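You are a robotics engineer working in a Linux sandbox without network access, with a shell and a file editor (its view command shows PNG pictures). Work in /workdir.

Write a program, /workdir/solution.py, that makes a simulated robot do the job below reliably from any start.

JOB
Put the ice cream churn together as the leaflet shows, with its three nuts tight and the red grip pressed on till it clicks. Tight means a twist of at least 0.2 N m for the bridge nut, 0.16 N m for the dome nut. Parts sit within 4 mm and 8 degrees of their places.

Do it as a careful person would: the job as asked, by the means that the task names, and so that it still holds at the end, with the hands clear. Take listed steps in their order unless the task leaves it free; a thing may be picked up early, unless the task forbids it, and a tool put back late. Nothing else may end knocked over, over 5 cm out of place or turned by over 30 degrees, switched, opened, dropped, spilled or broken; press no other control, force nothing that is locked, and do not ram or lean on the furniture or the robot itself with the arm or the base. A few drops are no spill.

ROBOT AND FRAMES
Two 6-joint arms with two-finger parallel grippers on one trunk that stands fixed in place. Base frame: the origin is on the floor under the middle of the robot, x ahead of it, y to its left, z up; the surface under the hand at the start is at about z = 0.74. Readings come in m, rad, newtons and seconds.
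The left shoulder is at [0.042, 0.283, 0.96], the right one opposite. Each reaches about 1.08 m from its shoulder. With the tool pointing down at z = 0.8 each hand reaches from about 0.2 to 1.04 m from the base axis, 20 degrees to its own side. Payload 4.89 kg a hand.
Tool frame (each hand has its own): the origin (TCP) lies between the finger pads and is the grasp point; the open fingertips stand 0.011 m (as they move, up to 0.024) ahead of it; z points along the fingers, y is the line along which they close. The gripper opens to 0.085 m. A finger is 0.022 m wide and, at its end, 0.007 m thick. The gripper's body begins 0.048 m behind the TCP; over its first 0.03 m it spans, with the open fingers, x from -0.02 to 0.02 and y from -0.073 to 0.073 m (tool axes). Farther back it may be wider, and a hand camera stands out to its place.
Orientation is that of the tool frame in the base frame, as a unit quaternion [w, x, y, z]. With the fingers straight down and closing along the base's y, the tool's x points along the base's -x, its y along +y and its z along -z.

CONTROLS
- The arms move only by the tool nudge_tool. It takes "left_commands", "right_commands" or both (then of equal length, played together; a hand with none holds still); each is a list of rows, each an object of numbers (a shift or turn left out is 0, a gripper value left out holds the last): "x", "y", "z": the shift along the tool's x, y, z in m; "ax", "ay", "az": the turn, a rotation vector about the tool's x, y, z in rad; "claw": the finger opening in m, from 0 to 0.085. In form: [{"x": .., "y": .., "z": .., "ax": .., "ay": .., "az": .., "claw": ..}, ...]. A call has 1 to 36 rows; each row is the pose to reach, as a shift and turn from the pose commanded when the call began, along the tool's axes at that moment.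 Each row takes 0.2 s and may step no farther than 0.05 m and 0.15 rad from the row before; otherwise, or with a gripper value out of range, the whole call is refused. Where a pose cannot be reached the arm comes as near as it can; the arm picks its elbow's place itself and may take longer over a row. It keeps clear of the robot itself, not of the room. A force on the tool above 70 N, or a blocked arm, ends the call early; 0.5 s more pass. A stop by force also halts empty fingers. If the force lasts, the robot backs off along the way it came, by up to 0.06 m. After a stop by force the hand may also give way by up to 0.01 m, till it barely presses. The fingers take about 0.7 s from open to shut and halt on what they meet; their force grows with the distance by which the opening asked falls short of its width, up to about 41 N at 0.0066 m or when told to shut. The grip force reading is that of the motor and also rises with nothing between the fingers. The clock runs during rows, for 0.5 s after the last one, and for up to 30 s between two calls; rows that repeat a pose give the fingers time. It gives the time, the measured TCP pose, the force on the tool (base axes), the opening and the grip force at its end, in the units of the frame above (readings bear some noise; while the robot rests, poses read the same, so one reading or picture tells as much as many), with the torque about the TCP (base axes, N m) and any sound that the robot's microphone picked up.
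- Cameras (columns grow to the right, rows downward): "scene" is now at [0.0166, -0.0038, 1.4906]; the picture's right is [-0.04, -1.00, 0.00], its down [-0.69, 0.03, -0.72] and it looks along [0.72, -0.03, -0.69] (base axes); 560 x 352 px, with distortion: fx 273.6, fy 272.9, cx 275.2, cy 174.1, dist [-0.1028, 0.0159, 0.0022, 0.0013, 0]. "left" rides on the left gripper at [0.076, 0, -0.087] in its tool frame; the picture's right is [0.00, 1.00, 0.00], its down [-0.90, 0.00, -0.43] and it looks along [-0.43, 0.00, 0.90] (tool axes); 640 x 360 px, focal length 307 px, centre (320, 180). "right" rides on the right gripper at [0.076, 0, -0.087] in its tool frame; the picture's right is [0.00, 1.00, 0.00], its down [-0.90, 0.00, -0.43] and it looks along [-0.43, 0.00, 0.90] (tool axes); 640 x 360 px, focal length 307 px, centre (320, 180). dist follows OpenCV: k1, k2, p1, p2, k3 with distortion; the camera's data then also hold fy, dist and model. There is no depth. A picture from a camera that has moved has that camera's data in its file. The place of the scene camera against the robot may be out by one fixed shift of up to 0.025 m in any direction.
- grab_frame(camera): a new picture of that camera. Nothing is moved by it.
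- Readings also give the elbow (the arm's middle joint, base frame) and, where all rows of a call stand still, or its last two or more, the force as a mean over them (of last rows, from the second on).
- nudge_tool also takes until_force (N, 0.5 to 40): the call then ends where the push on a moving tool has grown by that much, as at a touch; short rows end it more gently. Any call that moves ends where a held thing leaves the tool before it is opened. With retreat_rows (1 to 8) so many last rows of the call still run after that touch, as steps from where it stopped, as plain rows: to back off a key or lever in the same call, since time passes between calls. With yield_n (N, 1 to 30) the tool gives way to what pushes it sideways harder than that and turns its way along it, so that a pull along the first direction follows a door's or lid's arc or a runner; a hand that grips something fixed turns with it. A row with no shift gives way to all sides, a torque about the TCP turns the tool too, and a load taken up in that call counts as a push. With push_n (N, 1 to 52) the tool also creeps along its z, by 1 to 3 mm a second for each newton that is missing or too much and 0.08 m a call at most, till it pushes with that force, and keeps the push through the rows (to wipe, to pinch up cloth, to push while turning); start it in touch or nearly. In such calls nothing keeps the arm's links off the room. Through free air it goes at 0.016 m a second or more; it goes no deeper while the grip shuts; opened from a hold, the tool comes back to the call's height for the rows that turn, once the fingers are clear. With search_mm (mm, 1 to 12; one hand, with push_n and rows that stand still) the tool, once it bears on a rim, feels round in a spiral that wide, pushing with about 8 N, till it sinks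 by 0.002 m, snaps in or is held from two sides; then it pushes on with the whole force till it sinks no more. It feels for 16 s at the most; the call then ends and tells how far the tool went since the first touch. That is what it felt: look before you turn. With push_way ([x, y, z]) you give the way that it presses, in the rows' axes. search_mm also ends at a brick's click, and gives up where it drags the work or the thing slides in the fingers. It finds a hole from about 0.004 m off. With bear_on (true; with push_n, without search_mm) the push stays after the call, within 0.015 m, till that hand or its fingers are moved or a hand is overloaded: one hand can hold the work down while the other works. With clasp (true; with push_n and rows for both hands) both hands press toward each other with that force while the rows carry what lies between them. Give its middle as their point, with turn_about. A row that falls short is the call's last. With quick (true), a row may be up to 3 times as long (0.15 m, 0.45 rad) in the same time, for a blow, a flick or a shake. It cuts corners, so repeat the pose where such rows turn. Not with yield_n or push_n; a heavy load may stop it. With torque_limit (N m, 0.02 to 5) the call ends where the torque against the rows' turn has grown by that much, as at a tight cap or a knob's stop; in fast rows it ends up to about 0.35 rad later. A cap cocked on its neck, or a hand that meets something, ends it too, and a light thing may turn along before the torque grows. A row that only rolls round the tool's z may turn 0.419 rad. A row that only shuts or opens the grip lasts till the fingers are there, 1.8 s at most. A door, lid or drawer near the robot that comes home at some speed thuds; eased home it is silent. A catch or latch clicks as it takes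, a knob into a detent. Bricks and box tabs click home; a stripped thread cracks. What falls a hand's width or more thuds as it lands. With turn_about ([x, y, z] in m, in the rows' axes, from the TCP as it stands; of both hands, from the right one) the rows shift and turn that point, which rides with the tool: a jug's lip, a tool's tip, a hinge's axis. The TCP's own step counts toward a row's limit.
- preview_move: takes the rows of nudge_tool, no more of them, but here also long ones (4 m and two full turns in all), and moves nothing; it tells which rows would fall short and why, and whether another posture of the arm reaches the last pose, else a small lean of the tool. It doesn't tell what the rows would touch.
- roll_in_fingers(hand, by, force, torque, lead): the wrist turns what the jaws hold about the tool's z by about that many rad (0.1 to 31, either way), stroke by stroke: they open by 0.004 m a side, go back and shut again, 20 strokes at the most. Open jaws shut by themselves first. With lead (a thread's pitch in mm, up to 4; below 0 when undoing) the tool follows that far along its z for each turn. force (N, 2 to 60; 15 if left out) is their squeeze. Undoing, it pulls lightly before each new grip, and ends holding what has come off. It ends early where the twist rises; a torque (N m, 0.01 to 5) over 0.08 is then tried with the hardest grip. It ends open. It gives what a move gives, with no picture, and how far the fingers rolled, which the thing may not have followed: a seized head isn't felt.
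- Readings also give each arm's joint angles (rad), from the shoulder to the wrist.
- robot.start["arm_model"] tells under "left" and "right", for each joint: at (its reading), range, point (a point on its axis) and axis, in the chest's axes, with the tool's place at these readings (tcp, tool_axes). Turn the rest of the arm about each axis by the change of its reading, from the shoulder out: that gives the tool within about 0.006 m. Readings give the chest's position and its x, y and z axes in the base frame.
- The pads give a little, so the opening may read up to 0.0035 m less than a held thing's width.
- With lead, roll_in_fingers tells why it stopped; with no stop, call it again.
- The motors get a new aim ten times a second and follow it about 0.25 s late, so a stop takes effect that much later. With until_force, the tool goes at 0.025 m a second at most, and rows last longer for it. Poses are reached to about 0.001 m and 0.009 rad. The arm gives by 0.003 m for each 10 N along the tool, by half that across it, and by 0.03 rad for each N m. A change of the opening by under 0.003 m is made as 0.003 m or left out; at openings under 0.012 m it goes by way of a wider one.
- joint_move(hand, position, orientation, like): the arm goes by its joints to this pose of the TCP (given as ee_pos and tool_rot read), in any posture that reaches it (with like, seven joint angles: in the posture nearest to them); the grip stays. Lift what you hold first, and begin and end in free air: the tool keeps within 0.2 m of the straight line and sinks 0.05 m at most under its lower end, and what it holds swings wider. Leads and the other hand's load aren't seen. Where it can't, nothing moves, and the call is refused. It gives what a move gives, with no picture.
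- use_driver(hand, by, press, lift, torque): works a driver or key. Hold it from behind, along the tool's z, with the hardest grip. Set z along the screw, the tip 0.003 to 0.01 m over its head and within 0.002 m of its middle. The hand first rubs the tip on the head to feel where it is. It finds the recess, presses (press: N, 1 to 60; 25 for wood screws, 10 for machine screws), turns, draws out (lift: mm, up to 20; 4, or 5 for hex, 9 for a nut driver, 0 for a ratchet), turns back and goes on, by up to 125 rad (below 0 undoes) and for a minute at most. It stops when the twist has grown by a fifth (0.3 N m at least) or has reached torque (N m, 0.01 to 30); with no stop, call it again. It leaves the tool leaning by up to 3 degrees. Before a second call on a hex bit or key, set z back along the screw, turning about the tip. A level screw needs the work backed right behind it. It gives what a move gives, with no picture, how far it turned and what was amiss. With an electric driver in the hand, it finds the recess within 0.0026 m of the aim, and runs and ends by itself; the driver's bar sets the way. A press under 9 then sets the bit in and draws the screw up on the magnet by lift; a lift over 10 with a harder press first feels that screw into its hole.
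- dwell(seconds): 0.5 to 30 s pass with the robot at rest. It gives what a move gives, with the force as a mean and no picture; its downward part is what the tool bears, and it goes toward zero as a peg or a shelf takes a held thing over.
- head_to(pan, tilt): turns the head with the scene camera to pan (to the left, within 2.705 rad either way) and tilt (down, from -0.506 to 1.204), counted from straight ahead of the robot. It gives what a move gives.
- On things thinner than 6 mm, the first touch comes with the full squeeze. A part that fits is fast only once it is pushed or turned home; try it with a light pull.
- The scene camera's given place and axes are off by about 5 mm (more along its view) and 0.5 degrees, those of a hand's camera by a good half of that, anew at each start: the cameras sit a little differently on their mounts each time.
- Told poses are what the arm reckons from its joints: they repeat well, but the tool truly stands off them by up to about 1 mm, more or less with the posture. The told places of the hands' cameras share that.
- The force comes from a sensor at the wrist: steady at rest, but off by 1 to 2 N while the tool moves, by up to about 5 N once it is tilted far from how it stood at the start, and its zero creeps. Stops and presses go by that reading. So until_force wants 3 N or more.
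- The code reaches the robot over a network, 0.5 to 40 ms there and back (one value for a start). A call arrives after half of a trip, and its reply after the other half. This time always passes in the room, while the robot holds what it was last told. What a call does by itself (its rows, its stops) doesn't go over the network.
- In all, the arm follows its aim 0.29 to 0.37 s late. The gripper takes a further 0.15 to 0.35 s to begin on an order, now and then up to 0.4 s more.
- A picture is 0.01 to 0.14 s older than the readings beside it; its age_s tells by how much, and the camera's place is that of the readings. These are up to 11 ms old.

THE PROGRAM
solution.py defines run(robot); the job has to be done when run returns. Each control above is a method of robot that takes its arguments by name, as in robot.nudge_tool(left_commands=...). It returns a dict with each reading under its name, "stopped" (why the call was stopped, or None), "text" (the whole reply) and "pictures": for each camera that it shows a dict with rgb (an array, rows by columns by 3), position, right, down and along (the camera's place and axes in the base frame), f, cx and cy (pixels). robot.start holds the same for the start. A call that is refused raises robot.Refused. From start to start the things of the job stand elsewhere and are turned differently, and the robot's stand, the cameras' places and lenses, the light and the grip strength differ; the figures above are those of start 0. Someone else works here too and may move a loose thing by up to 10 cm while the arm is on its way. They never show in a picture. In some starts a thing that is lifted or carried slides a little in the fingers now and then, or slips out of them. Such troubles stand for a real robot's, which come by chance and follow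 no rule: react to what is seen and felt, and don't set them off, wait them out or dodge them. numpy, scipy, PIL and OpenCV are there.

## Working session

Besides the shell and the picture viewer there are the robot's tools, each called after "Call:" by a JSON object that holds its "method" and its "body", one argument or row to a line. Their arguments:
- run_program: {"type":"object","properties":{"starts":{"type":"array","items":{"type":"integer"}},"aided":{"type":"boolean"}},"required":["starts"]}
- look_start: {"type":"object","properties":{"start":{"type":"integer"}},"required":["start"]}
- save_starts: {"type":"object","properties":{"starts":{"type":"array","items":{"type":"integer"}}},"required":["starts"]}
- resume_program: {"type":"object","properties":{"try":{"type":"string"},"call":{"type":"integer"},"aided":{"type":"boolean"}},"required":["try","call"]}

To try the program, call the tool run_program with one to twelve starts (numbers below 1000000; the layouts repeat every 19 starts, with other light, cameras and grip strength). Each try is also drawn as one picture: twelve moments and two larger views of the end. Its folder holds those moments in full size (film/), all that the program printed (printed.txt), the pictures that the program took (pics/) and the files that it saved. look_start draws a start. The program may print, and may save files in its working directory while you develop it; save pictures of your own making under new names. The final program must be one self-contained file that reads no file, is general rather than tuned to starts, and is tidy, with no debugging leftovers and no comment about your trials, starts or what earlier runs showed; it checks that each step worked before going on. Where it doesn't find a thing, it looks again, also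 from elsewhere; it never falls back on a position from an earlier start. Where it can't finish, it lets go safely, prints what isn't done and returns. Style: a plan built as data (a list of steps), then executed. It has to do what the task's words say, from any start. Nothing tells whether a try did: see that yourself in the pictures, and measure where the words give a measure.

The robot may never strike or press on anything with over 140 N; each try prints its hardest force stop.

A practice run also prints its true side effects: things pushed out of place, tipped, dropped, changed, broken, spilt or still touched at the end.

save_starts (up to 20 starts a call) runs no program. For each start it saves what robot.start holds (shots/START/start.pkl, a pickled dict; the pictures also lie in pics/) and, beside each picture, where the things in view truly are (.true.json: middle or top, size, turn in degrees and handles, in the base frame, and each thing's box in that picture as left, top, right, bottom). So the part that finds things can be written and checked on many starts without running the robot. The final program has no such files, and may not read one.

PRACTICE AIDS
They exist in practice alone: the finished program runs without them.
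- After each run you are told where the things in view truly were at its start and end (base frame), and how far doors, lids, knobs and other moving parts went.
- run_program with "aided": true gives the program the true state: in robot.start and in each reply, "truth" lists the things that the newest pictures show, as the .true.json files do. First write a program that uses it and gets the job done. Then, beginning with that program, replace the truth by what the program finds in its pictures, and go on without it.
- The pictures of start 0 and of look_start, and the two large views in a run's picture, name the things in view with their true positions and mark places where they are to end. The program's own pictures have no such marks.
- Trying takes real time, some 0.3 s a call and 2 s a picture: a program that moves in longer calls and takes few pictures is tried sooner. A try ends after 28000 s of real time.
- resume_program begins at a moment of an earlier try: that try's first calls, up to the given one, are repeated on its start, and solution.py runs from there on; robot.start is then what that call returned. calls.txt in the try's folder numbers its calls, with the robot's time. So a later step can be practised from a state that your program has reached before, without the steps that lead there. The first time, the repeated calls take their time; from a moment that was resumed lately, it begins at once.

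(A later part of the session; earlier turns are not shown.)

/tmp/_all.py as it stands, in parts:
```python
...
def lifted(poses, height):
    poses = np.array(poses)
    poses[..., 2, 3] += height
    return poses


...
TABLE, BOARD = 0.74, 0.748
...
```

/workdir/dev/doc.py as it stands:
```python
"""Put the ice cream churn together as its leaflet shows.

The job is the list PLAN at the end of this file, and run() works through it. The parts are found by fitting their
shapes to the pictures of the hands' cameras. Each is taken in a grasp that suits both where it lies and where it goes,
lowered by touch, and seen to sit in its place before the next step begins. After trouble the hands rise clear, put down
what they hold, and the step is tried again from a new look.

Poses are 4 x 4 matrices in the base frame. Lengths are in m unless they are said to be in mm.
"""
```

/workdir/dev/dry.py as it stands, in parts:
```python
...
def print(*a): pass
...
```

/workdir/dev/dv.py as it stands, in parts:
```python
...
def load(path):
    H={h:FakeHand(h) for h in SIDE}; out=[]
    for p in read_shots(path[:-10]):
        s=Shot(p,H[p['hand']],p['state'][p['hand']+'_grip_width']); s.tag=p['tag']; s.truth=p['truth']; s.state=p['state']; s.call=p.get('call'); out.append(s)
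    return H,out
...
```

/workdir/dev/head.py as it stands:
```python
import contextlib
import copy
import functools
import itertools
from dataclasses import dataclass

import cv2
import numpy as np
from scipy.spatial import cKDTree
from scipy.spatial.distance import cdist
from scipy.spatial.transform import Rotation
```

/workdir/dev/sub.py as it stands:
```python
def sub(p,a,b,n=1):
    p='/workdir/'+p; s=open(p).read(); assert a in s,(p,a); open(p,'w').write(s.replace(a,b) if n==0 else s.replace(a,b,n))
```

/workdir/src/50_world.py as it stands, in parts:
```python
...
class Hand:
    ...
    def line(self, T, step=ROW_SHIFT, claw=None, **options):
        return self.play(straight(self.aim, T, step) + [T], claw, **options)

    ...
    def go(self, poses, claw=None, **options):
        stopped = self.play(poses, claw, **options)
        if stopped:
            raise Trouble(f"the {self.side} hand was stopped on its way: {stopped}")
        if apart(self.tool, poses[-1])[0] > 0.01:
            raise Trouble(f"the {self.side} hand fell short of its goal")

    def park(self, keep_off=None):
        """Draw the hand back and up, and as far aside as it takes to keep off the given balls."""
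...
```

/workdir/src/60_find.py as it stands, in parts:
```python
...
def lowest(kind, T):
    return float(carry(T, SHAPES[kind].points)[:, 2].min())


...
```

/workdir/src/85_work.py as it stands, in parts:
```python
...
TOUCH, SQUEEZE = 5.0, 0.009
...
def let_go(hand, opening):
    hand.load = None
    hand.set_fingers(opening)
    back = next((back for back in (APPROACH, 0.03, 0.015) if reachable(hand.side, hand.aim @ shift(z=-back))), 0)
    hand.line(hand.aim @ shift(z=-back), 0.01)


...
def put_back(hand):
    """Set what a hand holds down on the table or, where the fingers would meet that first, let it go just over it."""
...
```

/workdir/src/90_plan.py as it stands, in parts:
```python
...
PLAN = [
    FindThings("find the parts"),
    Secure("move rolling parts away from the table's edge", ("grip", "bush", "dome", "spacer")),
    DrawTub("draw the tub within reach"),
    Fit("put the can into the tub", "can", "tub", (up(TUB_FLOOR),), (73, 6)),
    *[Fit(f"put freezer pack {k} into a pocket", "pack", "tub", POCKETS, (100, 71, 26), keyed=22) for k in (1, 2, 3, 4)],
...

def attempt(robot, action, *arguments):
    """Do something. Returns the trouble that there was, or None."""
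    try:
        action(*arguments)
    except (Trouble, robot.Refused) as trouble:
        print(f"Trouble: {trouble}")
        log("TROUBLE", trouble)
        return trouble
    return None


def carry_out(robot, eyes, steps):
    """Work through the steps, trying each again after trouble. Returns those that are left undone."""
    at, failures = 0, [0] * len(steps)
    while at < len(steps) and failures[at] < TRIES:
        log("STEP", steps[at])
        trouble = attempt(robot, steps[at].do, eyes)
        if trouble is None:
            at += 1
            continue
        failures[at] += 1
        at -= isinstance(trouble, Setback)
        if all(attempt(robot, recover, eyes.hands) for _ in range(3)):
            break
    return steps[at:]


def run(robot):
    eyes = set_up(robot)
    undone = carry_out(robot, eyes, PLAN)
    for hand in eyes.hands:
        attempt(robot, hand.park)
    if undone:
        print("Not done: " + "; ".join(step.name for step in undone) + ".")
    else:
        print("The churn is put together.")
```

```bash
cd /workdir; cat src/85_work.py; cat dev/go.sh; cat dev/dry.py
```

```text
# ----------------------------------------------------------------------------- handling the parts

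TOUCH, SQUEEZE = 5.0, 0.009


def grip(thing, move, shots):
    """Go over a thing, look once more, go down and shut the fingers on it."""
    hand, grasp = move.hand, move.grasp
    likeness = inverse(thing.T) @ move.start
    hand.travel(move.start @ grasp.at @ shift(z=-APPROACH), grasp.width + move.spare)
    shot = hand.snap()
    prior = stiffness(0.002, 0.001 if thing.kind == "tub" else 0.01)
    T, matches = fit(thing.shape, thing.T, shots + [shot], prior, hand.world.solids([thing]), (3, 1.5))
    score = agreement([match for match in matches if match.shot is shot], T)
    log("pregrasp", thing.kind, round(score, 2), step_between(thing.T, T) * 1e3)
    if score < 0.6 * SURE[thing.kind]:
        thing.lost = True
        raise Trouble(f"the {thing.kind} is no longer where it was")
    thing.T = T @ likeness
    tool = thing.T @ grasp.at
    stopped = hand.line(tool @ shift(z=-0.015), 0.006, until_force=TOUCH) or hand.line(tool, 0.003, until_force=TOUCH)
    if not stopped:
        hand.set_fingers(grasp.width - SQUEEZE)
    log("gripped", stopped, round(hand.opening * 1e3, 1), round(grasp.width * 1e3, 1), step_between(tool, hand.tool) * 1e3, hand.force)
    if stopped or not max(0.5 * MM, grasp.width - 6 * MM) < hand.opening < grasp.width + 4.5 * MM:
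        let_go(hand, grasp.width + move.spare)
        raise Trouble(f"the fingers missed the {thing.kind}")
    hold = inverse(hand.tool) @ thing.T
    hand.load, hand.held_width = thing, min(hand.opening, grasp.width)
    hand.hold = moved(hold, Y * (inverse(grasp.at)[1, 3] - hold[1, 3]))


def take(thing, move, shots):
    grip(thing, move, shots)
    move.hand.go(move.hand.way_up())


def let_go(hand, opening):
    hand.load = None
    hand.set_fingers(opening)
    back = next((back for back in (APPROACH, 0.03, 0.015) if reachable(hand.side, hand.aim @ shift(z=-back))), 0)
    hand.line(hand.aim @ shift(z=-back), 0.01)


# How a part may have moved in the fingers, and how many times better it then has to fit than one that has not.
FIRM = stiffness((0.0005, 0.0003, 0.0005), (0.006, 0.007, 0.006)), 1.0
SLID = stiffness((0.0015, 0.0004, 0.0015), (0.012, 0.04, 0.012)), 1.1
SWUNG = stiffness((0.003, 0.0007, 0.003), (0.04, 0.1, 0.04)), 1.17


def check_hold(hand, shots, gain=0.0):
    """Fit how a part sits in the fingers, allowing for its having slid or swung between them. The new fit is taken if
    it is so many times as good as the old."""
    riding = [copy.copy(shot) for shot in shots]
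    for shot in riding:
        shot.screens = [(shape, inverse(shot.tool) @ T) for shape, T in hand.world.solids([hand.load])]
        shot.tool = np.eye(4)
    shape, pads = hand.load.shape, np.array([0, 0, 0.015])
    lever = np.eye(6)
    lever[:3, 3:] = np.cross(np.eye(3), hand.hold[:3, 3] - pads)

    def tried(guess, prior, doubt):
        T, found = fit(shape, guess, riding, len(shots) * lever.T @ prior @ lever, (), (4, 2, 1.5), hand.hold)
        return agreement(found, T) / (doubt + max(0.0, apart(T, hand.hold)[1] - 0.2)), T

    matches, guesses = matches_for(shape, hand.hold, riding, 1.5, strictness=0.3), [hand.hold]
    for scale in (1, 2, 4):
        slips = hand.random.normal(size=(1500, 6)) * (1.5 * MM * scale, 0.5 * MM, 1.5 * MM * scale, 0.04, 0.05 * scale, 0.03)
        poses = np.array([nudged(pose(pads), slip) for slip in slips]) @ pose(-pads) @ hand.hold
        guesses += list(poses[np.argsort(-sum((match.scan(poses, 1.5) for match in matches), np.zeros(len(poses))))[:2]])
    fits = [tried(hand.hold, *FIRM)] + [tried(guess, *slip) for slip in (SLID, SWUNG) for guess in guesses]
    score, hold = max(fits, key=first)
    log("hold", hand.load.kind, round(score, 2), step_between(hand.hold, hold) * 1e3, "firm", round(fits[0][0], 2), "old", round(agreement(matches, hand.hold), 2))
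    if score > max(0.5 * SURE[hand.load.kind], gain * agreement(matches, hand.hold)):
        hand.hold = hold
        hand.load.T = hand.tool @ hold


def set_down(hand, goal):
    hand.travel(lifted(goal @ inverse(hand.hold), LIFT))
    check_hold(hand, [hand.snap()])
    tool = goal @ inverse(hand.hold)
    if not hand.line(lifted(tool, 0.007), 0.005, until_force=TOUCH):
        hand.line(lifted(tool, -0.004), 0.001, until_force=3)
    log("set down", step_between(tool, hand.tool) * 1e3, hand.force)
    let_go(hand, hand.opening + 0.012)


def resting_places(world, thing, lane=()):
    """Poses in which a thing rests squarely at free spots, in batches: the most upright and the handiest first."""
    for R in sorted(map(first, RESTS[thing.kind][thing.kind == "dasher":]), key=lean):
        if abs(wrap(lean(R), np.pi / 2)) < 0.1:
            rests = [set_on(thing.shape, turn(Z, yaw) @ R, (0, 0, 0)) for yaw in np.arange(12) * np.pi / 6]
            spots = world.free_places(thing, rests, lane)
            turns = likenesses(thing.kind) if lean(R) > 0.1 else np.eye(4)[None]
            for batch in filter(None, (spots[:3], spots[3:])):
                yield np.concatenate([T @ turns for places in batch for T in places])


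def put_back(hand):
    """Set what a hand holds down on the table or, where the fingers would meet that first, let it go just over it."""
    grasp = Grasp(inverse(hand.hold), hand.opening, 0.0)
    batches = list(resting_places(hand.world, hand.load))
    for drop, goals in itertools.product((0.0, 0.005, 0.012, 0.025), batches):
        goals = lifted(goals, drop)
        costs = strain(hand.side, goals @ grasp.at) + strain(hand.side, lifted(goals @ grasp.at, LIFT))
        found = first_free(hand, hand.load, goals, costs, grasp, LIFT, (0.012,))
        if found:
            return set_down(hand, found[0])
    raise Trouble(f"there is no place to put the {hand.load.kind}")


def plan_aside(hands, thing, is_good, lane=()):
    """A move to a free and handy place, as nearly upright as one grasp can make a thing, at a pose that is good."""
    for goals in resting_places(hands[0].world, thing, lane):
        for _ in range(10):
            move = plan_move(hands, thing, goals, LIFT, GRASPS[thing.kind] + SIDE_GRASPS.get(thing.kind, []))
            if not move:
                break
            if is_good(move.goal):
                return move
            goals = goals[~alike(thing.kind, goals, move.goal)]
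    return None


def put_aside(thing, move, shots):
    log("aside", thing.kind, round(np.degrees(lean(move.goal))), move.goal[:3, 3])
    take(thing, move, shots)
    set_down(move.hand, move.goal)


def clear_away(eyes, thing, lane, is_good=lambda T: True):
    shots = eyes.locate(thing)
    thing.margin = 0
    move = plan_aside(eyes.hands, thing, is_good, [lane])
    if move:
        put_aside(thing, move, shots)
    return bool(move)


def recover(hands):
    """After trouble: the hands rise clear of the work, and put down what they hold."""
    for hand in hands:
        if hand.load:
            hand.set_fingers(hand.held_width - SQUEEZE)
        if hand.room(hand.aim) < TRAVEL_ROOM:
            hand.play(hand.way_up(), until_force=12)
        if hand.load:
            put_back(hand)


#!/bin/bash
# go.sh [resume state file or -] [stop]
cd /workdir; python3 -c "
import sys,pickle
r=sys.argv[1] if len(sys.argv)>1 and sys.argv[1]!='-' else None
open('/tmp/cfg.py','w').write('RESUME,STOP=%r,%r\n'%(r and '/workdir/'+r,int(sys.argv[2]) if len(sys.argv)>2 else None))
if r: print('call',pickle.load(open(r,'rb'))['call'])" "$@"
dev/build.sh /tmp/cfg.py dev/rec.py dev/harness.py; python3 -c "import runpy;runpy.run_path('solution.py')"; python3 -m pyflakes solution.py 2>/dev/null | head
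# planning-only dry run: python3 dev/dry.py [drop=RATE] RUN...
import faulthandler,os; os.environ.get("FH") and faulthandler.dump_traceback_later(int(os.environ["FH"]),repeat=True)
exec(open('/workdir/dev/sv.py').read().replace("__name__=='__main__'","False"))
import random, traceback
VERB='v' in sys.argv; RATE=float(([a[5:] for a in sys.argv if a.startswith('drop=')] or [0])[0]); SEED=int(([a[5:] for a in sys.argv if a.startswith('seed=')] or [0])[0])
class Refused(Exception): pass
class Mock:
    def __init__(s,P):
        s.Refused=Refused; s.start=P; s.T={h:read_pose(P,h) for h in SIDE}; s.w={h:.085 for h in SIDE}; s.block={h:0 for h in SIDE}
        s.calls=s.rows=s.pics=0; s.floor=None; s.drop=None; s.worst=1
    def reply(s,**kw):
        r={'stopped':None,'text':'','t':0,**kw}
        for h in SIDE:
            q=Rotation.from_matrix(s.T[h][:3,:3]).as_quat(); j=joints_for(h,s.T[h])
            r.update({h+'_ee_pos':s.T[h][:3,3].tolist(),h+'_tool_rot':[q[3],*q[:3]],h+'_grip_width':s.w[h],h+'_force':[0,0,0],h+'_joint angles':np.insert(j,2,0).tolist()})
        return r
    def nudge_tool(s,left_commands=None,right_commands=None,**kw):
        s.calls+=1
        for h,rows in (('left',left_commands),('right',right_commands)):
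            if not rows: continue
            assert 1<=len(rows)<=36
            T0=prev=s.T[h]; hand=s.hands[h]
            for r in rows:
                T=T0@pose([r.get(k,0) for k in 'xyz'],turn([r.get(k,0) for k in('ax','ay','az')])[:3,:3])
                d,a=apart(prev,T); assert d<=0.05 and a<=0.15,(d,a)
                if not reachable(h,T): NOTES.append('unreachable row %s step %s'%(h,s.step)); T=prev
                s.T[h]=prev=T; s.rows+=1
                if 'claw' in r: s.w[h]=max(r['claw'],s.block[h])
                if s.floor and 'until_force' in kw and s.floor(T): return s.reply(stopped='force')
            if hand.load and hand.load.kind!='tub' and s.drop is not None:
                th=hand.load; s.w[h]=s.block[h]=0; c0=s.drop; s.drop=None; tub=hand.world.all('tub')[0]
                for _ in range(200):
                    way=random.randrange(th.kind=='dasher',len(RESTS[th.kind])); R=random.choice(rest_poses(th.kind,way))
                    if abs(wrap(lean(R),np.pi/2))>.1 and th.kind in('can','crank') or th.kind in('ring','lid','bridge') and way: continue
                    p=c0+unit((tub.centre-c0)*(1,1,0))*random.uniform(0,.14)+np.random.normal(size=3)*.025
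                    if np.linalg.norm((p-tub.centre)[:2])<.125+th.shape.radius/2: continue
                    o=hand.world.solids([th])
                    T=shift(*p[:2],TABLE)@R; T=lifted(T,min(tops_at(carry(T,th.shape.skin),o).max(),BOARD)-TABLE)
                    if hand.world.room(np.c_[carry(T,th.shape.skin),np.zeros(len(th.shape.skin))][None],[th])[0]>-.0005 and carry(inverse(hand.world.table),p)[0]>.05: break
                th.true=T; NOTES.append('DROP %s %d'%(th.kind,np.degrees(lean(T))))
        return s.reply(heard='snap' if 'push_n' in kw else '')
    def roll_in_fingers(s,**kw): return s.reply(stopped='torque asked')
class Dummy:
    def __init__(s,hand): s.hand=hand; s.tool=hand.tool; s.camera=s.tool@hand.mount; M.pics+=1
Hand.snap=lambda s: Dummy(s)
def fit(shape,T,*a,**k): return T,[]
def agreement(*a): return .7
def check_hold(*a,**k): pass
def calibrate(*a): pass
def search(s,thing,*a):
    T=thing.__dict__.pop('true',thing.T)
    if thing.shape.radius<.025:
        sk=carry(T,thing.shape.skin); T=lifted(T,max(0,(tops_at(sk,s.world.solids([t for t in s.world.things if t.kind!='board']))-sk[:,2]).max()))
    thing.T=T; return [(.7,squared_up(thing.kind,T))]
Eyes.search=search; Eyes.follow=Eyes.tell_from_twin=lambda *a: None
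_grip,_let_go,_lower,_set_down,_fork,_press=grip,let_go,Fit.lower,set_down,pin_forked,Press.do
def grip(th,move,shots): M.block[move.hand.side]=move.grasp.width; _grip(th,move,shots); M.drop=th.centre if random.random()<RATE and th.kind!='tub' else None
def let_go(hand,o): M.block[hand.side]=0; _let_go(hand,o)
def lower(s,hand,goal,mouth,holes):
    def floor(T):
        P=T@hand.hold; return P[2,3]-goal[2,3]<(s.catches[0] if s.threaded and np.hypot(*(P[:2,3]-goal[:2,3]))>.003 else s.rest)*MM
    M.floor=floor
    try: return _lower(s,hand,goal,mouth,holes)
    finally: M.floor=None
def set_down(hand,goal):
    _set_down(hand,goal); [t for t in hand.world.things if apart(t.T,goal)[0]<.006][0].T=goal
def pin_forked(hand,tool): M.block[hand.side]=.0064; return _fork(hand,tool)
def press(s,eyes):
    z=eyes.world.all('grip')[0].T[2,3]+.0396+tip_ahead(0); M.floor=lambda T:T[2,3]<z
    try: _press(s,eyes)
    finally: M.floor=None
_mr=Fit.make_room
def make_room(s,eyes,th):
    M.nr=getattr(M,'nr',0)+1; NOTES.append('ROOM%d %s %d'%(M.nr,th.kind,np.degrees(lean(th.T))))
    pickle.dump(dict(index=M.step,table=w.world.table,things=[dict(t.__dict__) for t in w.world.things],mounts=[h.mount for h in w.hands],aims=[h.aim for h in w.hands],run=run),open('/workdir/v/stuck_%s_%d_%d.pkl'%(run[-2:],SEED,M.nr),'wb'))
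    if 'noroom' in sys.argv: M.tr=2; raise RuntimeError('room')
    return _mr(s,eyes,th)
Fit.make_room=make_room
Fit.lower=lower; Press.do=press
def log(*a):
    if a[0]=='STEP': M.step=[s is a[1] for s in PLAN].index(True); t=time.time(); (t-M.t>25) and NOTES.append('%ds before %d'%(t-M.t,M.step)); M.t=t
    if a[0] in('aside','TROUBLE','steady','towed') or a[0]=='move' and max(a[3])>40: NOTES.append('%d:%s'%(M.step,' '.join(str(np.round(x,2) if isinstance(x,(np.ndarray,float)) else x) for x in a)))
    if a[0]=='TROUBLE' and 'slipped' not in str(a[1]):
        M.tr=getattr(M,'tr',0)+1
        pickle.dump(dict(index=M.step,table=w.world.table,things=[dict(t.__dict__) for t in w.world.things],mounts=[h.mount for h in w.hands],aims=[h.aim for h in w.hands],run=run),open('/workdir/v/stuck_%s_%d.pkl'%(run[-2:],SEED),'wb'))
        if M.tr>=2: raise RuntimeError('stuck')
    if VERB: sys.stdout.write(' '.join(map(str,a))[:150]+'\n')
def print(*a): pass
for run in [a for a in sys.argv[1:] if 'start' in a] or RUNS:
    random.seed(SEED); np.random.seed(SEED); NOTES=[]; t0=time.time(); w,S,tr=cached(run); M=Mock(w.robot.start); M.t=t0; w.robot=M; M.hands={h.side:h for h in w.hands}
    for h in w.hands: h.robot=M
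    for t in w.world.things: t.margin={'board':0,'leaflet':.01,'racks':MM,'holders':MM}.get(t.kind,3*MM)
    try:
        undone=carry_out(M,w,PLAN[1:]); [h.park() for h in w.hands]
    except Exception: NOTES.append('' if getattr(M,'tr',0)>=2 else traceback.format_exc()[-700:]); undone=PLAN[M.step:]
    sys.stdout.write('%s %s %ds calls %d rows %d pics %d | %s\n'%(run,'FAILED '+undone[0].name if undone else 'ok',time.time()-t0,M.calls,M.rows,M.pics,'; '.join(NOTES))); sys.stdout.flush()
```

```bash
cd /workdir; cat > /tmp/tidy2.py <<'EOF'
exec(open('/workdir/dev/sub.py').read())
sub('src/90_plan.py','''def attempt(robot, action, *arguments):
    """Do something. Returns the trouble that there was, or None."""
    try:
        action(*arguments)
    except (Trouble, robot.Refused) as trouble:
        print(f"Trouble: {trouble}")
''','''def attempt(name, action, *arguments):
    """Do something. Returns the trouble that there was, or None. No kind of it may keep the hands from ending safely."""
    try:
        action(*arguments)
    except Exception as trouble:
        print(f"Trouble in trying to {name}: {trouble}")
''')
sub('src/90_plan.py','def carry_out(robot, eyes, steps):','def carry_out(eyes, steps):')
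sub('src/90_plan.py','attempt(robot, steps[at].do, eyes)','attempt(steps[at].name, steps[at].do, eyes)')
sub('src/90_plan.py','attempt(robot, recover, eyes.hands)','attempt("get the hands free", recover, eyes.hands)')
sub('src/90_plan.py','carry_out(robot, eyes, PLAN)','carry_out(eyes, PLAN)')
sub('src/90_plan.py','attempt(robot, hand.park)','attempt(f"draw the {hand.side} hand back", withdraw, hand)')
sub('src/85_work.py','''        if hand.load:
            put_back(hand)
''','''        if hand.load:
            put_back(hand)


def withdraw(hand):
    """Draw a hand back. What it still holds is first lowered till it touches, and let go."""
    if hand.load:
        hand.line(lifted(hand.aim, TABLE - lowest(hand.load.kind, hand.load.T)), 0.005, until_force=TOUCH)
        let_go(hand, hand.opening + 0.012)
    hand.park()
''')
EOF
python3 /tmp/tidy2.py; cat dev/harness.py; grep -n "carry_out\|attempt(\|RuntimeError" dev/*.py | grep -v harness | cut -c1-200
```

```text
import os, traceback
np.set_printoptions(precision=4,suppress=True,linewidth=200)
REC=WORK=None; T0=time.time()
def extras(r): return {k:v for k,v in r.items() if not k.startswith(('left','right','chest','head','stopped in')) and k not in('pictures','truth','text') and v is not None}
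def log(*a):
    if a[0]=='STEP':
        i=[s is a[1] for s in PLAN].index(True)
        if not os.path.exists('state%d.pkl'%i): dump(WORK,'state%d.pkl'%i,i)
        REC.tag='%d %s'%(i,getattr(a[1],'kind','')); a=('== %d %s real %.0f sim %.0f'%(i,a[1].name,time.time()-T0,REC.last['t']),)
    a=[np.round(x,1 if np.abs(x).max()>2 or len(x)==6 else 4) if isinstance(x,np.ndarray) else x.replace('the force on the tool changed by as much as was asked; the commanded pose now lies on the row\'s line, as far along as the tool got','F').replace(' hand)',')').replace('stopped in ','') if isinstance(x,str) else x for x in a]
    with open('log.txt','a') as f: print('[%d]'%(REC.n if REC else 0),*a,file=f)
    if a[0]=='TROUBLE' and not any(h.load for h in WORK.hands): dump(WORK,'trouble%d.pkl'%REC.n,int(REC.tag.split()[0]))
def dump(w,name,index):
    pickle.dump(dict(index=index,call=REC.n,table=w.world.table,things=[dict(t.__dict__) for t in w.world.things if t.kind!='unseen'],mounts=[h.mount for h in w.hands],replies=[{k:v for k,v in h.reply.items() if k not in('pictures','truth')} for h in w.hands],aims=[h.aim for h in w.hands]),open(name,'wb'))
def restore(w,f):
    d=pickle.load(open(f,'rb')); w.world.table=d['table']; REC.n=d['call']
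    for s in d['things']:
        t=Thing(s['kind'],s['T']); t.__dict__.update(s); w.world.things.append(t)
    for h,m,a in zip(w.hands,d['mounts'],d['aims']): h.mount=m; h.aim=a
    return d['index']+(int(f.split('runs/')[1][:3])<=18)
def run(robot):
    global REC,WORK
    REC=robot=Rec(robot); i0=0
    if RESUME: robot.start=dict(robot.start,pictures=pickle.load(open(os.path.dirname(RESUME)+'/start.pkl','rb'))['pictures'])
    pickle.dump(robot.start,open('start.pkl','wb'))
    w=WORK=set_up(robot)
    if RESUME: i0=restore(w,RESUME)
    try:
        undone=carry_out(robot,w,PLAN[i0:STOP])
        if not any(h.load for h in w.hands): dump(w,'end.pkl',len(PLAN[:STOP])-len(undone))
        if not STOP:
            for h in w.hands: attempt(robot,h.park)
        print('FAILED at '+undone[0].name if undone else 'done',round(time.time()-T0))
    except Exception: log(traceback.format_exc()); print(robot.tag,traceback.format_exc()[-200:])
    finally: log({k:(v[0],round(v[1])) for k,v in robot.times.items()},'cpu',round(time.process_time()))
dev/dry.py:76:    if 'noroom' in sys.argv: M.tr=2; raise RuntimeError('room')
dev/dry.py:86:        if M.tr>=2: raise RuntimeError('stuck')
dev/dry.py:94:        undone=carry_out(M,w,PLAN[1:]); [h.park() for h in w.hands]
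```

```bash
cd /workdir; export OMP_NUM_THREADS=1; sed -i 's/carry_out(robot,w,PLAN/carry_out(w,PLAN/; s/attempt(robot,h.park)/attempt("park",withdraw,h)/' dev/harness.py; sed -i "s/carry_out(M,w,PLAN/carry_out(w,PLAN/; s/raise RuntimeError('room')/raise Stuck('room')/; s/raise RuntimeError('stuck')/raise Stuck('stuck')/; s/^class Refused(Exception): pass/class Refused(Exception): pass\nclass Stuck(BaseException): pass/; s/    except Exception: NOTES.append('' if/    except (Exception,Stuck): NOTES.append('' if/" dev/dry.py; timeout 400 python3 -u dev/dry.py 008_start19 008_start25 2>&1 | cut -c1-600; python3 dev/final.py; python3 -c "import runpy;runpy.run_path('solution.py')"; grep -n "open(\|pickle\|truth\|import os" solution.py | head
```

```text
008_start19 ok 38s calls 346 rows 3371 pics 158 | 2:towed None [0 0 0]; 7:move left 1.4 [45, 45]; 20:steady 0.0 left [ 0.19  0.84 -0.5 ]; 22:move right 0.7 [31, 60]
008_start25 ok 45s calls 378 rows 3616 pics 168 | 2:towed None [0 0 0]; ROOM1 pack 90; 5:aside pack 0 [0.67 0.54 0.74]; 5:move left 1.4 [30, 60]; 7:aside pack 0 [0.64 0.14 0.74]; 20:steady 0.0 left [ 0.14  0.86 -0.5 ]; 22:move right 0.7 [26, 60]
2523 lines; over 130: 0 over 120: 46
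```

Call:
{"method": "run_program", "body": {
  "starts": [135,136,139],
  "aided": false
}}

```text
start 135: the program ran to its end; ended at 1610 s after 545 calls; force stops 0; side effects: none; picture: runs/021_start135/film.png
truly, at the start (base frame, m): churn tub middle [0.604, -0.528, 0.82], turned -132.0 degrees; cream can middle [0.859, -0.493, 0.794], turned -144.0 degrees; freezer pack middle [1.071, -0.282, 0.749], turned -55.0 degrees; freezer pack middle [0.774, -0.382, 0.795], turned 25.0 degrees; freezer pack middle [0.902, -0.178, 0.795], turned -100.0 degrees; freezer pack middle [0.86, -0.311, 0.795], turned -142.0 degrees; churn dasher middle [0.493, -0.69, 0.836], turned -51.0 degrees; rim ring middle [0.724, -0.322, 0.754], turned -142.0 degrees; churn lid middle [0.831, -0.219, 0.76], turned -142.0 degrees; churn bridge middle [0.726, -0.183, 0.761], turned -142.0 degrees; brass bush middle [0.307, -0.769, 0.758], turned 140.0 degrees; short spacer middle [0.329, -0.686, 0.754], turned -28.0 degrees; churn crank middle [0.385, -0.806, 0.764], turned -152.0 degrees; bridge nut middle [0.562, -0.774, 0.757], turned -71.0 degrees; bridge nut middle [0.2, -0.724, 0.757], turned 20.0 degrees; dome nut middle [0.36, -0.644, 0.758], turned 34.0 degrees
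truly, at the end (base frame, m): churn tub middle [0.604, -0.528, 0.82], turned -132.0 degrees; cream can middle [0.603, -0.528, 0.804], turned -133.0 degrees; freezer pack middle [0.6, -0.468, 0.801], turned 3.0 degrees; freezer pack middle [0.544, -0.532, 0.801], turned 94.0 degrees; freezer pack middle [0.663, -0.524, 0.801], turned -87.0 degrees; freezer pack middle [0.607, -0.589, 0.801], turned -177.0 degrees; rim ring middle [0.603, -0.528, 0.851], turned -168.0 degrees; churn lid middle [0.603, -0.527, 0.864], turned -172.0 degrees; churn bridge middle [0.604, -0.527, 0.885], turned -131.0 degrees; churn crank middle [0.583, -0.508, 0.93], turned 138.0 degrees; bridge nut middle [0.535, -0.605, 0.899], turned -82.0 degrees; bridge nut middle [0.672, -0.451, 0.899], turned 83.0 degrees; dome nut middle [0.602, -0.526, 0.936], turned 119.0 degrees; crank grip middle [0.561, -0.489, 0.946], turned 57.0 degrees
truly, parts that move: second door slides from 0 (shut) to 375 (open) mm: 0 at the start, 0 to 0 on the way, 0 at the end
Trouble in trying to tighten the dome nut: the crank is not to be seen on its shaft
Trouble in trying to tighten the dome nut: the crank is not to be seen on its shaft
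Trouble in trying to tighten the dome nut: the crank is not to be seen on its shaft
The churn is put together.

start 136: the program ran to its end; ended at 1625 s after 575 calls; force stops 0; side effects: none; picture: runs/021_start136/film.png
truly, at the start (base frame, m): churn tub middle [0.875, -0.004, 0.82], turned -12.0 degrees; cream can middle [0.861, 0.235, 0.798], turned -97.0 degrees; freezer pack middle [0.769, 0.475, 0.795], turned 173.0 degrees; freezer pack middle [0.952, 0.535, 0.762], turned -106.0 degrees; freezer pack middle [1.004, 0.387, 0.749], turned -93.0 degrees; freezer pack middle [0.708, 0.332, 0.795], turned 166.0 degrees; churn dasher middle [0.793, -0.416, 0.836], turned 173.0 degrees; rim ring middle [0.75, 0.232, 0.754], turned -177.0 degrees; churn lid middle [0.745, 0.4, 0.76], turned -97.0 degrees; churn bridge middle [0.646, 0.352, 0.761], turned -97.0 degrees; brass bush middle [0.812, -0.29, 0.758], turned -36.0 degrees; short spacer middle [0.917, -0.284, 0.754], turned 97.0 degrees; churn crank middle [0.692, -0.406, 0.764], turned 32.0 degrees; bridge nut middle [0.643, -0.194, 0.757], turned 162.0 degrees; bridge nut middle [0.806, -0.238, 0.757], turned -58.0 degrees; dome nut middle [0.636, -0.347, 0.758], turned -130.0 degrees
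truly, at the end (base frame, m): churn tub middle [0.698, -0.024, 0.82], turned -10.0 degrees; cream can middle [0.699, -0.024, 0.804], turned -130.0 degrees; freezer pack middle [0.733, -0.073, 0.801], turned 35.0 degrees; freezer pack middle [0.748, 0.011, 0.801], turned 125.0 degrees; freezer pack middle [0.65, -0.058, 0.801], turned 125.0 degrees; freezer pack middle [0.665, 0.025, 0.801], turned 35.0 degrees; rim ring middle [0.699, -0.024, 0.851], turned 153.0 degrees; churn lid middle [0.699, -0.024, 0.864], turned -137.0 degrees; churn bridge middle [0.699, -0.024, 0.885], turned 170.0 degrees; brass bush middle [0.699, -0.023, 0.892], turned -18.0 degrees; short spacer middle [0.699, -0.023, 0.908], turned 128.0 degrees; churn crank middle [0.704, 0.003, 0.93], turned 79.0 degrees; bridge nut middle [0.597, -0.006, 0.899], turned 154.0 degrees; bridge nut middle [0.8, -0.042, 0.899], turned -68.0 degrees; dome nut middle [0.699, -0.022, 0.936], turned 126.0 degrees; crank grip middle [0.71, 0.032, 0.946], turned 176.0 degrees
The churn is put together.

start 139: the program ran to its end; ended at 1684 s after 611 calls; force stops 0; side effects: none; picture: runs/021_start139/film.png
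truly, at the start (base frame, m): churn tub middle [0.852, 0.006, 0.82], turned -9.0 degrees; cream can middle [0.894, 0.192, 0.798], turned 22.0 degrees; freezer pack middle [0.803, 0.521, 0.749], turned 12.0 degrees; freezer pack middle [1.003, 0.277, 0.749], turned 79.0 degrees; freezer pack middle [0.859, 0.527, 0.749], turned -171.0 degrees; freezer pack middle [0.932, 0.385, 0.795], turned -166.0 degrees; churn dasher middle [0.79, -0.23, 0.836], turned -89.0 degrees; rim ring middle [0.767, 0.227, 0.754], turned -92.0 degrees; churn lid middle [0.758, 0.375, 0.76], turned -92.0 degrees; churn bridge middle [0.663, 0.319, 0.761], turned -92.0 degrees; brass bush middle [0.93, -0.362, 0.758], turned 91.0 degrees; short spacer middle [0.938, -0.308, 0.754], turned 106.0 degrees; churn crank middle [0.782, -0.421, 0.763], turned 84.0 degrees; bridge nut middle [0.705, -0.166, 0.757], turned 41.0 degrees; bridge nut middle [0.693, -0.393, 0.757], turned 134.0 degrees; dome nut middle [0.913, -0.404, 0.758], turned 179.0 degrees
truly, at the end (base frame, m): churn tub middle [0.699, -0.021, 0.82], turned -8.0 degrees; cream can middle [0.7, -0.02, 0.804], turned 9.0 degrees; freezer pack middle [0.663, 0.027, 0.801], turned -143.0 degrees; freezer pack middle [0.748, 0.015, 0.801], turned 127.0 degrees; freezer pack middle [0.651, -0.057, 0.801], turned -53.0 degrees; freezer pack middle [0.735, -0.068, 0.801], turned -143.0 degrees; rim ring middle [0.701, -0.021, 0.851], turned -115.0 degrees; churn lid middle [0.7, -0.021, 0.864], turned -121.0 degrees; churn bridge middle [0.699, -0.021, 0.885], turned 172.0 degrees; brass bush middle [0.699, -0.022, 0.892], turned 127.0 degrees; short spacer middle [0.699, -0.022, 0.908], turned 135.0 degrees; churn crank middle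 [0.696, -0.048, 0.93], turned -97.0 degrees; bridge nut middle [0.801, -0.035, 0.899], turned 24.0 degrees; bridge nut middle [0.597, -0.007, 0.899], turned 152.0 degrees; dome nut middle [0.699, -0.023, 0.936], turned -146.0 degrees; crank grip middle [0.692, -0.078, 0.946], turned -147.0 degrees
Trouble in trying to put freezer pack 2 into a pocket: the left hand fell short of its goal
Trouble in trying to put freezer pack 3 into a pocket: the fingers missed the pack
The churn is put together.
```

View /workdir/runs/021_start135/film.png

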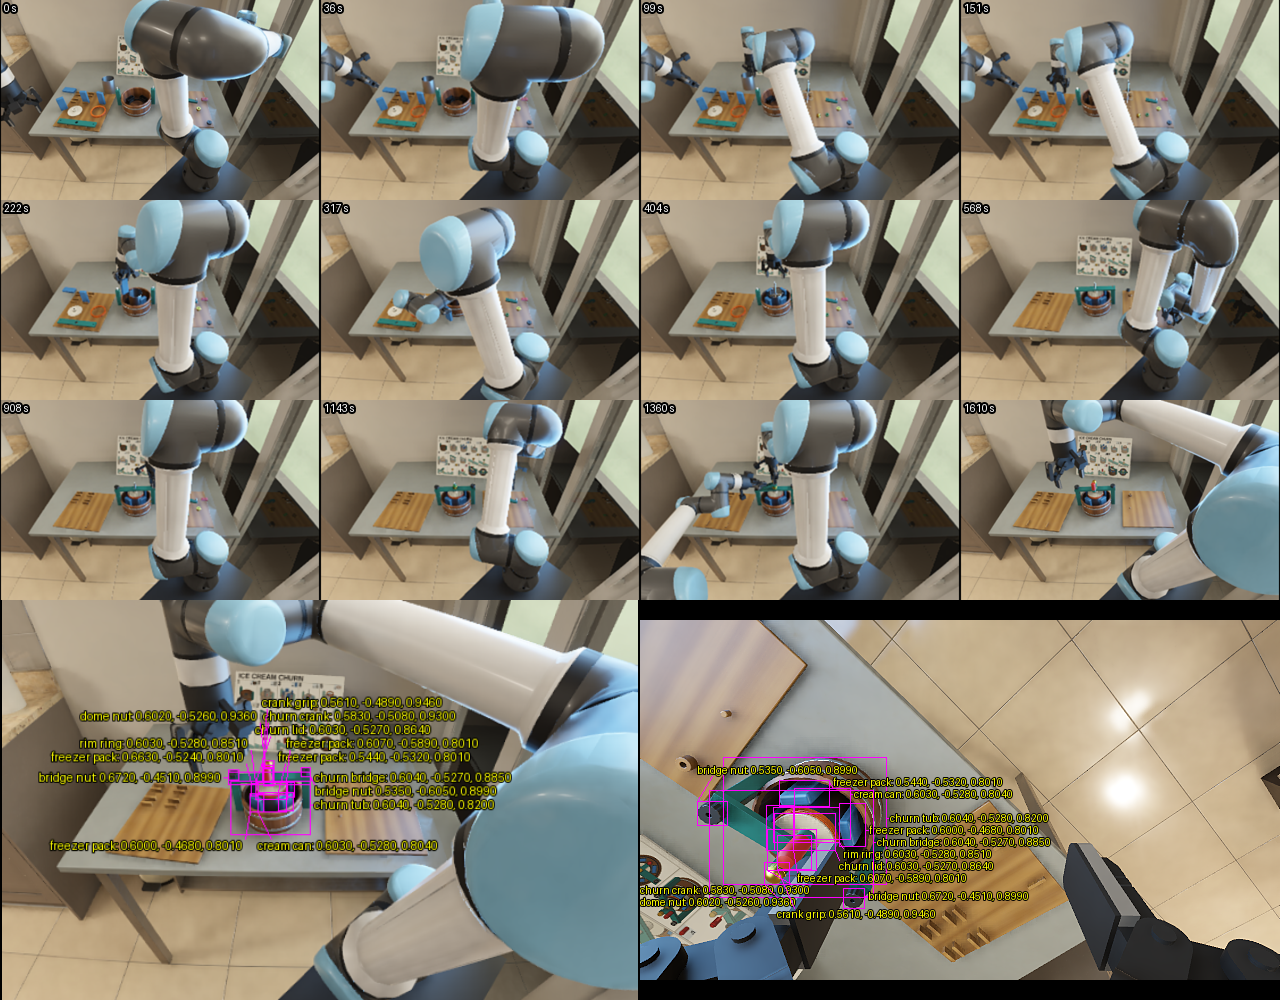

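```bash
cd /workdir; ls runs/021_start135; ls runs/021_start135/pics | tail -70 | tr '\n' ' '; tail -110 runs/021_start135/calls.txt | cut -c1-130; sed -n 205,232p src/75_look.py
```

```text
calls.txt
film
film.png
pics
printed.txt
solution.py
472_right.json 472_right.png 479_right.json 479_right.png 481_right.json 481_right.png 486_right.json 486_right.png 490_right.json 490_right.png 493_right.json 493_right.png 495_right.json 495_right.png 497_right.json 497_right.png 499_right.json 499_right.png 509_right.json 509_right.png 511_right.json 511_right.png 513_right.json 513_right.png 515_right.json 515_right.png 518_right.json 518_right.png 520_right.json 520_right.png 522_right.json 522_right.png 524_right.json 524_right.png 531_right.json 531_right.png 533_right.json 533_right.png 546_right.json 546_right.png 549_right.json 549_right.png 551_right.json 551_right.png 553_right.json 553_right.png 562_right.json 562_right.png 564_right.json 564_right.png 566_right.json 566_right.png 568_right.json 568_right.png 570_right.json 570_right.png 576_right.json 576_right.png 579_right.json 579_right.png 584_right.json 584_right.png 587_right.json 587_right.png 589_right.json 589_right.png 595_right.json 595_right.png 597_right.json 597_right.png 436 1214.3 s grab_frame
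437 1215.5 s nudge_tool
438 1216.8 s nudge_tool
439 1219.0 s nudge_tool
440 1219.0 s grab_frame
441 1220.8 s nudge_tool
442 1222.7 s nudge_tool
443 1222.7 s grab_frame
444 1226.9 s nudge_tool
445 1226.9 s grab_frame
446 1228.5 s nudge_tool
447 1228.5 s grab_frame
448 1231.8 s nudge_tool
449 1231.8 s grab_frame
450 1236.1 s nudge_tool
451 1239.4 s nudge_tool
452 1241.0 s nudge_tool
453 1242.8 s nudge_tool
454 1250.7 s nudge_tool
455 1251.6 s nudge_tool
456 1253.1 s nudge_tool
457 1254.9 s nudge_tool
458 1256.5 s nudge_tool
459 1256.5 s grab_frame
460 1259.8 s nudge_tool
461 1259.8 s grab_frame
462 1261.8 s nudge_tool
463 1261.8 s grab_frame
464 1265.7 s nudge_tool
465 1265.7 s grab_frame
466 1267.6 s nudge_tool
467 1267.7 s grab_frame
468 1272.4 s nudge_tool
469 1272.4 s grab_frame
470 1274.2 s nudge_tool
471 1274.3 s grab_frame
472 1279.0 s nudge_tool
473 1279.0 s grab_frame
474 1284.5 s nudge_tool
475 1287.8 s nudge_tool
476 1289.9 s nudge_tool
477 1291.7 s nudge_tool
478 1295.6 s nudge_tool
479 1297.3 s nudge_tool
480 1297.3 s grab_frame
481 1299.6 s nudge_tool
482 1299.6 s grab_frame
483 1300.9 s nudge_tool
484 1302.8 s nudge_tool
485 1305.1 s nudge_tool
486 1360.3 s roll_in_fingers
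487 1425.0 s roll_in_fingers
488 1490.5 s roll_in_fingers
489 1491.6 s nudge_tool
490 1493.5 s nudge_tool
491 1494.9 s nudge_tool
492 1496.8 s nudge_tool
493 1496.8 s grab_frame
494 1501.5 s nudge_tool
495 1505.8 s nudge_tool
496 1505.8 s grab_frame
497 1507.6 s nudge_tool
498 1507.6 s grab_frame
499 1510.8 s nudge_tool
500 1510.8 s grab_frame
501 1514.6 s nudge_tool
502 1517.9 s nudge_tool
503 1519.6 s nudge_tool
504 1521.3 s nudge_tool
505 1526.8 s nudge_tool
506 1528.3 s nudge_tool
507 1530.2 s nudge_tool
508 1532.1 s nudge_tool
509 1532.1 s grab_frame
510 1535.3 s nudge_tool
511 1535.3 s grab_frame
512 1538.8 s nudge_tool
513 1538.9 s grab_frame
514 1543.2 s nudge_tool
515 1543.2 s grab_frame
516 1549.1 s nudge_tool
517 1549.1 s grab_frame
518 1551.2 s nudge_tool
519 1553.3 s nudge_tool
520 1555.5 s nudge_tool
521 1557.4 s nudge_tool
522 1566.2 s nudge_tool
523 1566.3 s grab_frame
524 1569.4 s nudge_tool
525 1569.4 s grab_frame
526 1572.0 s nudge_tool
527 1574.1 s nudge_tool
528 1575.8 s nudge_tool
529 1579.7 s nudge_tool
530 1579.7 s grab_frame
531 1581.5 s nudge_tool
532 1583.4 s nudge_tool
533 1583.4 s grab_frame
534 1587.2 s nudge_tool
535 1587.2 s grab_frame
536 1589.6 s nudge_tool
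537 1592.0 s nudge_tool
538 1594.2 s nudge_tool
539 1597.3 s nudge_tool
540 1599.2 s nudge_tool
541 1599.2 s grab_frame
542 1603.9 s nudge_tool
543 1604.0 s grab_frame
544 1608.8 s nudge_tool
545 1610.2 s nudge_tool
        log("tub", agreement(matches, tub.T), tub.T[:3, 3], [step_between(NOMINAL_MOUNT, h.mount) * 1e3 for h in self.hands])
        if agreement(matches, tub.T) < SURE["tub"]:
            self.locate(tub)
            raise Trouble("the tub was not where it was expected")

    def remeasure(self, thing, shots, skip=()):
        """Fit anew a part of the work, which may have given a little."""
        tilt = 0.02 if thing.kind in ("dasher", "crank") else 0.002
        prior = stiffness((0.0015, 0.0015, 0.001), (tilt, tilt, 0.02 if thing.kind in TURNS else 1e-4))
        T, matches = fit(thing.shape, thing.T, shots, prior, self.world.solids([thing, *skip]), (4, 2, 1.5))
        log("seat", thing.kind, round(agreement(matches, T), 2), step_between(thing.T, T) * 1e3, T[:3, 3])
        thing.T = moved(T, (thing.T[2, 3] - T[2, 3]) * Z)
        return agreement(matches, T)

    def measure_crank(self):
        """See which way the crank points. It may droop on its shaft, but is taken to be level."""
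        crank = self.world.all("crank")[0]
        shots = self.views(self.nearest_hand(crank.centre), crank.T[:3, 3], 0.21, skip=[crank])
        prior, others = stiffness(0.0015, (0.06, 0.06, 0.15)), self.world.solids([crank])
        fits = [fit(crank.shape, crank.T @ turn(Z, k * np.pi / 12), shots, prior, others) for k in range(24)]
        score, T = max(((agreement(matches, T), T) for T, matches in fits), key=first)
        log("crank", round(score, 2), step_between(crank.T, T) * 1e3)
        if score < SURE["crank"]:
            raise Trouble("the crank is not to be seen on its shaft")
        crank.T = frame(np.r_[T[:2, 3], crank.T[2, 3]], Z, T[:3, 0])
        return crank

    def sits(self, hand, thing, place, give=0.0):
```

```bash
cd /workdir; cat > /tmp/m.py <<'EOF'
import sys,cv2,numpy as np
d=sys.argv[1]; names=sys.argv[2:]
ims=[]
for n in names:
    import glob
    f=glob.glob(f'{d}/pics/{n}_*.png')[0]; im=cv2.imread(f); im=cv2.resize(im,(640,360)); cv2.putText(im,n,(5,20),0,0.7,(0,255,255),2); ims.append(im)
while len(ims)%3: ims.append(np.zeros_like(ims[0]))
cv2.imwrite('/workdir/v/m.png',np.vstack([np.hstack(ims[i:i+3]) for i in range(0,len(ims),3)]))
EOF
python3 /tmp/m.py runs/021_start135 495 497 499 509 511 513 515 518 520 522 524 531; cat runs/021_start135/pics/513_right.json; grep -n "SURE" src/*.py | head -3; sed -n 1,75p src/75_look.py
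```

```text
{"position": [0.4986, -0.4485, 1.0793], "right": [0.6186, 0.7857, 0.0053], "down": [0.6173, -0.4901, 0.6154], "along": [0.4861, -0.3774, -0.7881], "f": 307.4, "cx": 320.0, "cy": 180.0, "age_s": 0.053}src/75_look.py:6:SURE = {"tub": 0.28, "board": 0.3, "leaflet": 0.3, "bridge": 0.4, "lid": 0.35, "ring": 0.3, "pack": 0.28, "can": 0.36,
src/75_look.py:64:            if score < SURE[kind]:
src/75_look.py:123:        thing.lost = known < SURE[thing.kind]
# ----------------------------------------------------------------------------- knowing where things are

STOCK = ("tub", "board", "board", "leaflet", "bridge", "lid", "ring", "pack", "pack", "pack", "pack", "can", "dasher",
         "crank", "grip", "bush", "dome", "spacer", "nut", "nut")
# The least score at which a thing counts as seen.
SURE = {"tub": 0.28, "board": 0.3, "leaflet": 0.3, "bridge": 0.4, "lid": 0.35, "ring": 0.3, "pack": 0.28, "can": 0.36,
        "dasher": 0.25, "crank": 0.36, "grip": 0.25, "bush": 0.3, "dome": 0.25, "spacer": 0.32, "nut": 0.24}
TWINS = {"bush": "dome", "dome": "bush"}


class Eyes:
    """Finds the things, and keeps the world's picture of them true."""

    def __init__(self, robot, world, hands):
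        self.robot, self.world, self.hands = robot, world, hands

    def from_head(self):
        shot = Shot(self.robot.grab_frame(camera="scene")["pictures"]["scene"])
        for hand in self.hands:
            shot.blank_out(hand.balls(hand.tool, hand.joints))
        return shot

    def find_table(self):
        """Place the table roughly, before the arms move. Returns a picture of it from the head."""
        shots = [self.from_head()] + [hand.snap() for hand in self.hands]
        self.world.things = []
        for pan in (0.0, -0.6, 0.6, 0.0):
            self.world.table, score = find_table(shots)
            if score > 0.9 and all(hand.room(hand.tool) > -0.02 for hand in self.hands):
                return shots[0]
            self.robot.head_to(pan=pan, tilt=0.75)
            shots.append(self.from_head())
        raise Trouble("the table is not to be seen")

    def survey(self):
        """Look the table over from above until every thing has been found."""
        world, scene = self.world, self.find_table()
        unseen = Shape([Block(rectangle(850, 1200, 425), 0, 195), Block(rectangle(350, 900, 650), 0, 290)])
        survey = Survey(self)
        shots = []
        for count in (9, 4, 4):
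            world.things = [Thing("unseen", world.table, 0, unseen)]
            shots += [survey.look() for _ in range(count)]
            missing = self.take_stock(shots, scene)
            if not missing:
                return
        if {"tub", "board"} & set(missing):
            raise Trouble("not found: " + ", ".join(missing))

    def take_stock(self, shots, scene):
        world, missing = self.world, []
        for hand in self.hands:
            hand.mount = NOMINAL_MOUNT
            own = [shot for shot in shots if shot.hand is hand]
            if own:
                centre_mount(hand, own[:3])
        world.table, world.things = find_table(shots)[0], []
        view = PlanView(shots, world.table @ shift(-0.03, -0.63), 0.72, 1.26)
        for kind in STOCK:
            back = PlanView(shots + [scene], world.table @ shift(0.42, -0.5), 0.4, 1.0)
            taken = world.solids(() if kind == "board" else world.all("board", "racks", "holders"))
            score, T = sightings(kind, back if kind == "leaflet" else view, world.solids(), taken)[0]
            log("found", kind, round(score, 2))
            if score < SURE[kind]:
                missing.append(kind)
                continue
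            world.things.append(Thing(kind, squared_up(kind, T), {"board": 0, "leaflet": 0.01}.get(kind, 3 * MM)))
            if kind == "board":
                T = T @ turn(Z, np.pi * (T[:3, 0] @ world.table[:3, 0] < 0))
                fixture = max("racks", "holders", key=lambda k: agreement(matches_for(SHAPES[k], T, shots, 2), T))
                world.things.append(Thing(fixture, T, MM))
            if kind == "leaflet":
                self.calibrate(shots, world.all("tub", "board"))
        return missing
```

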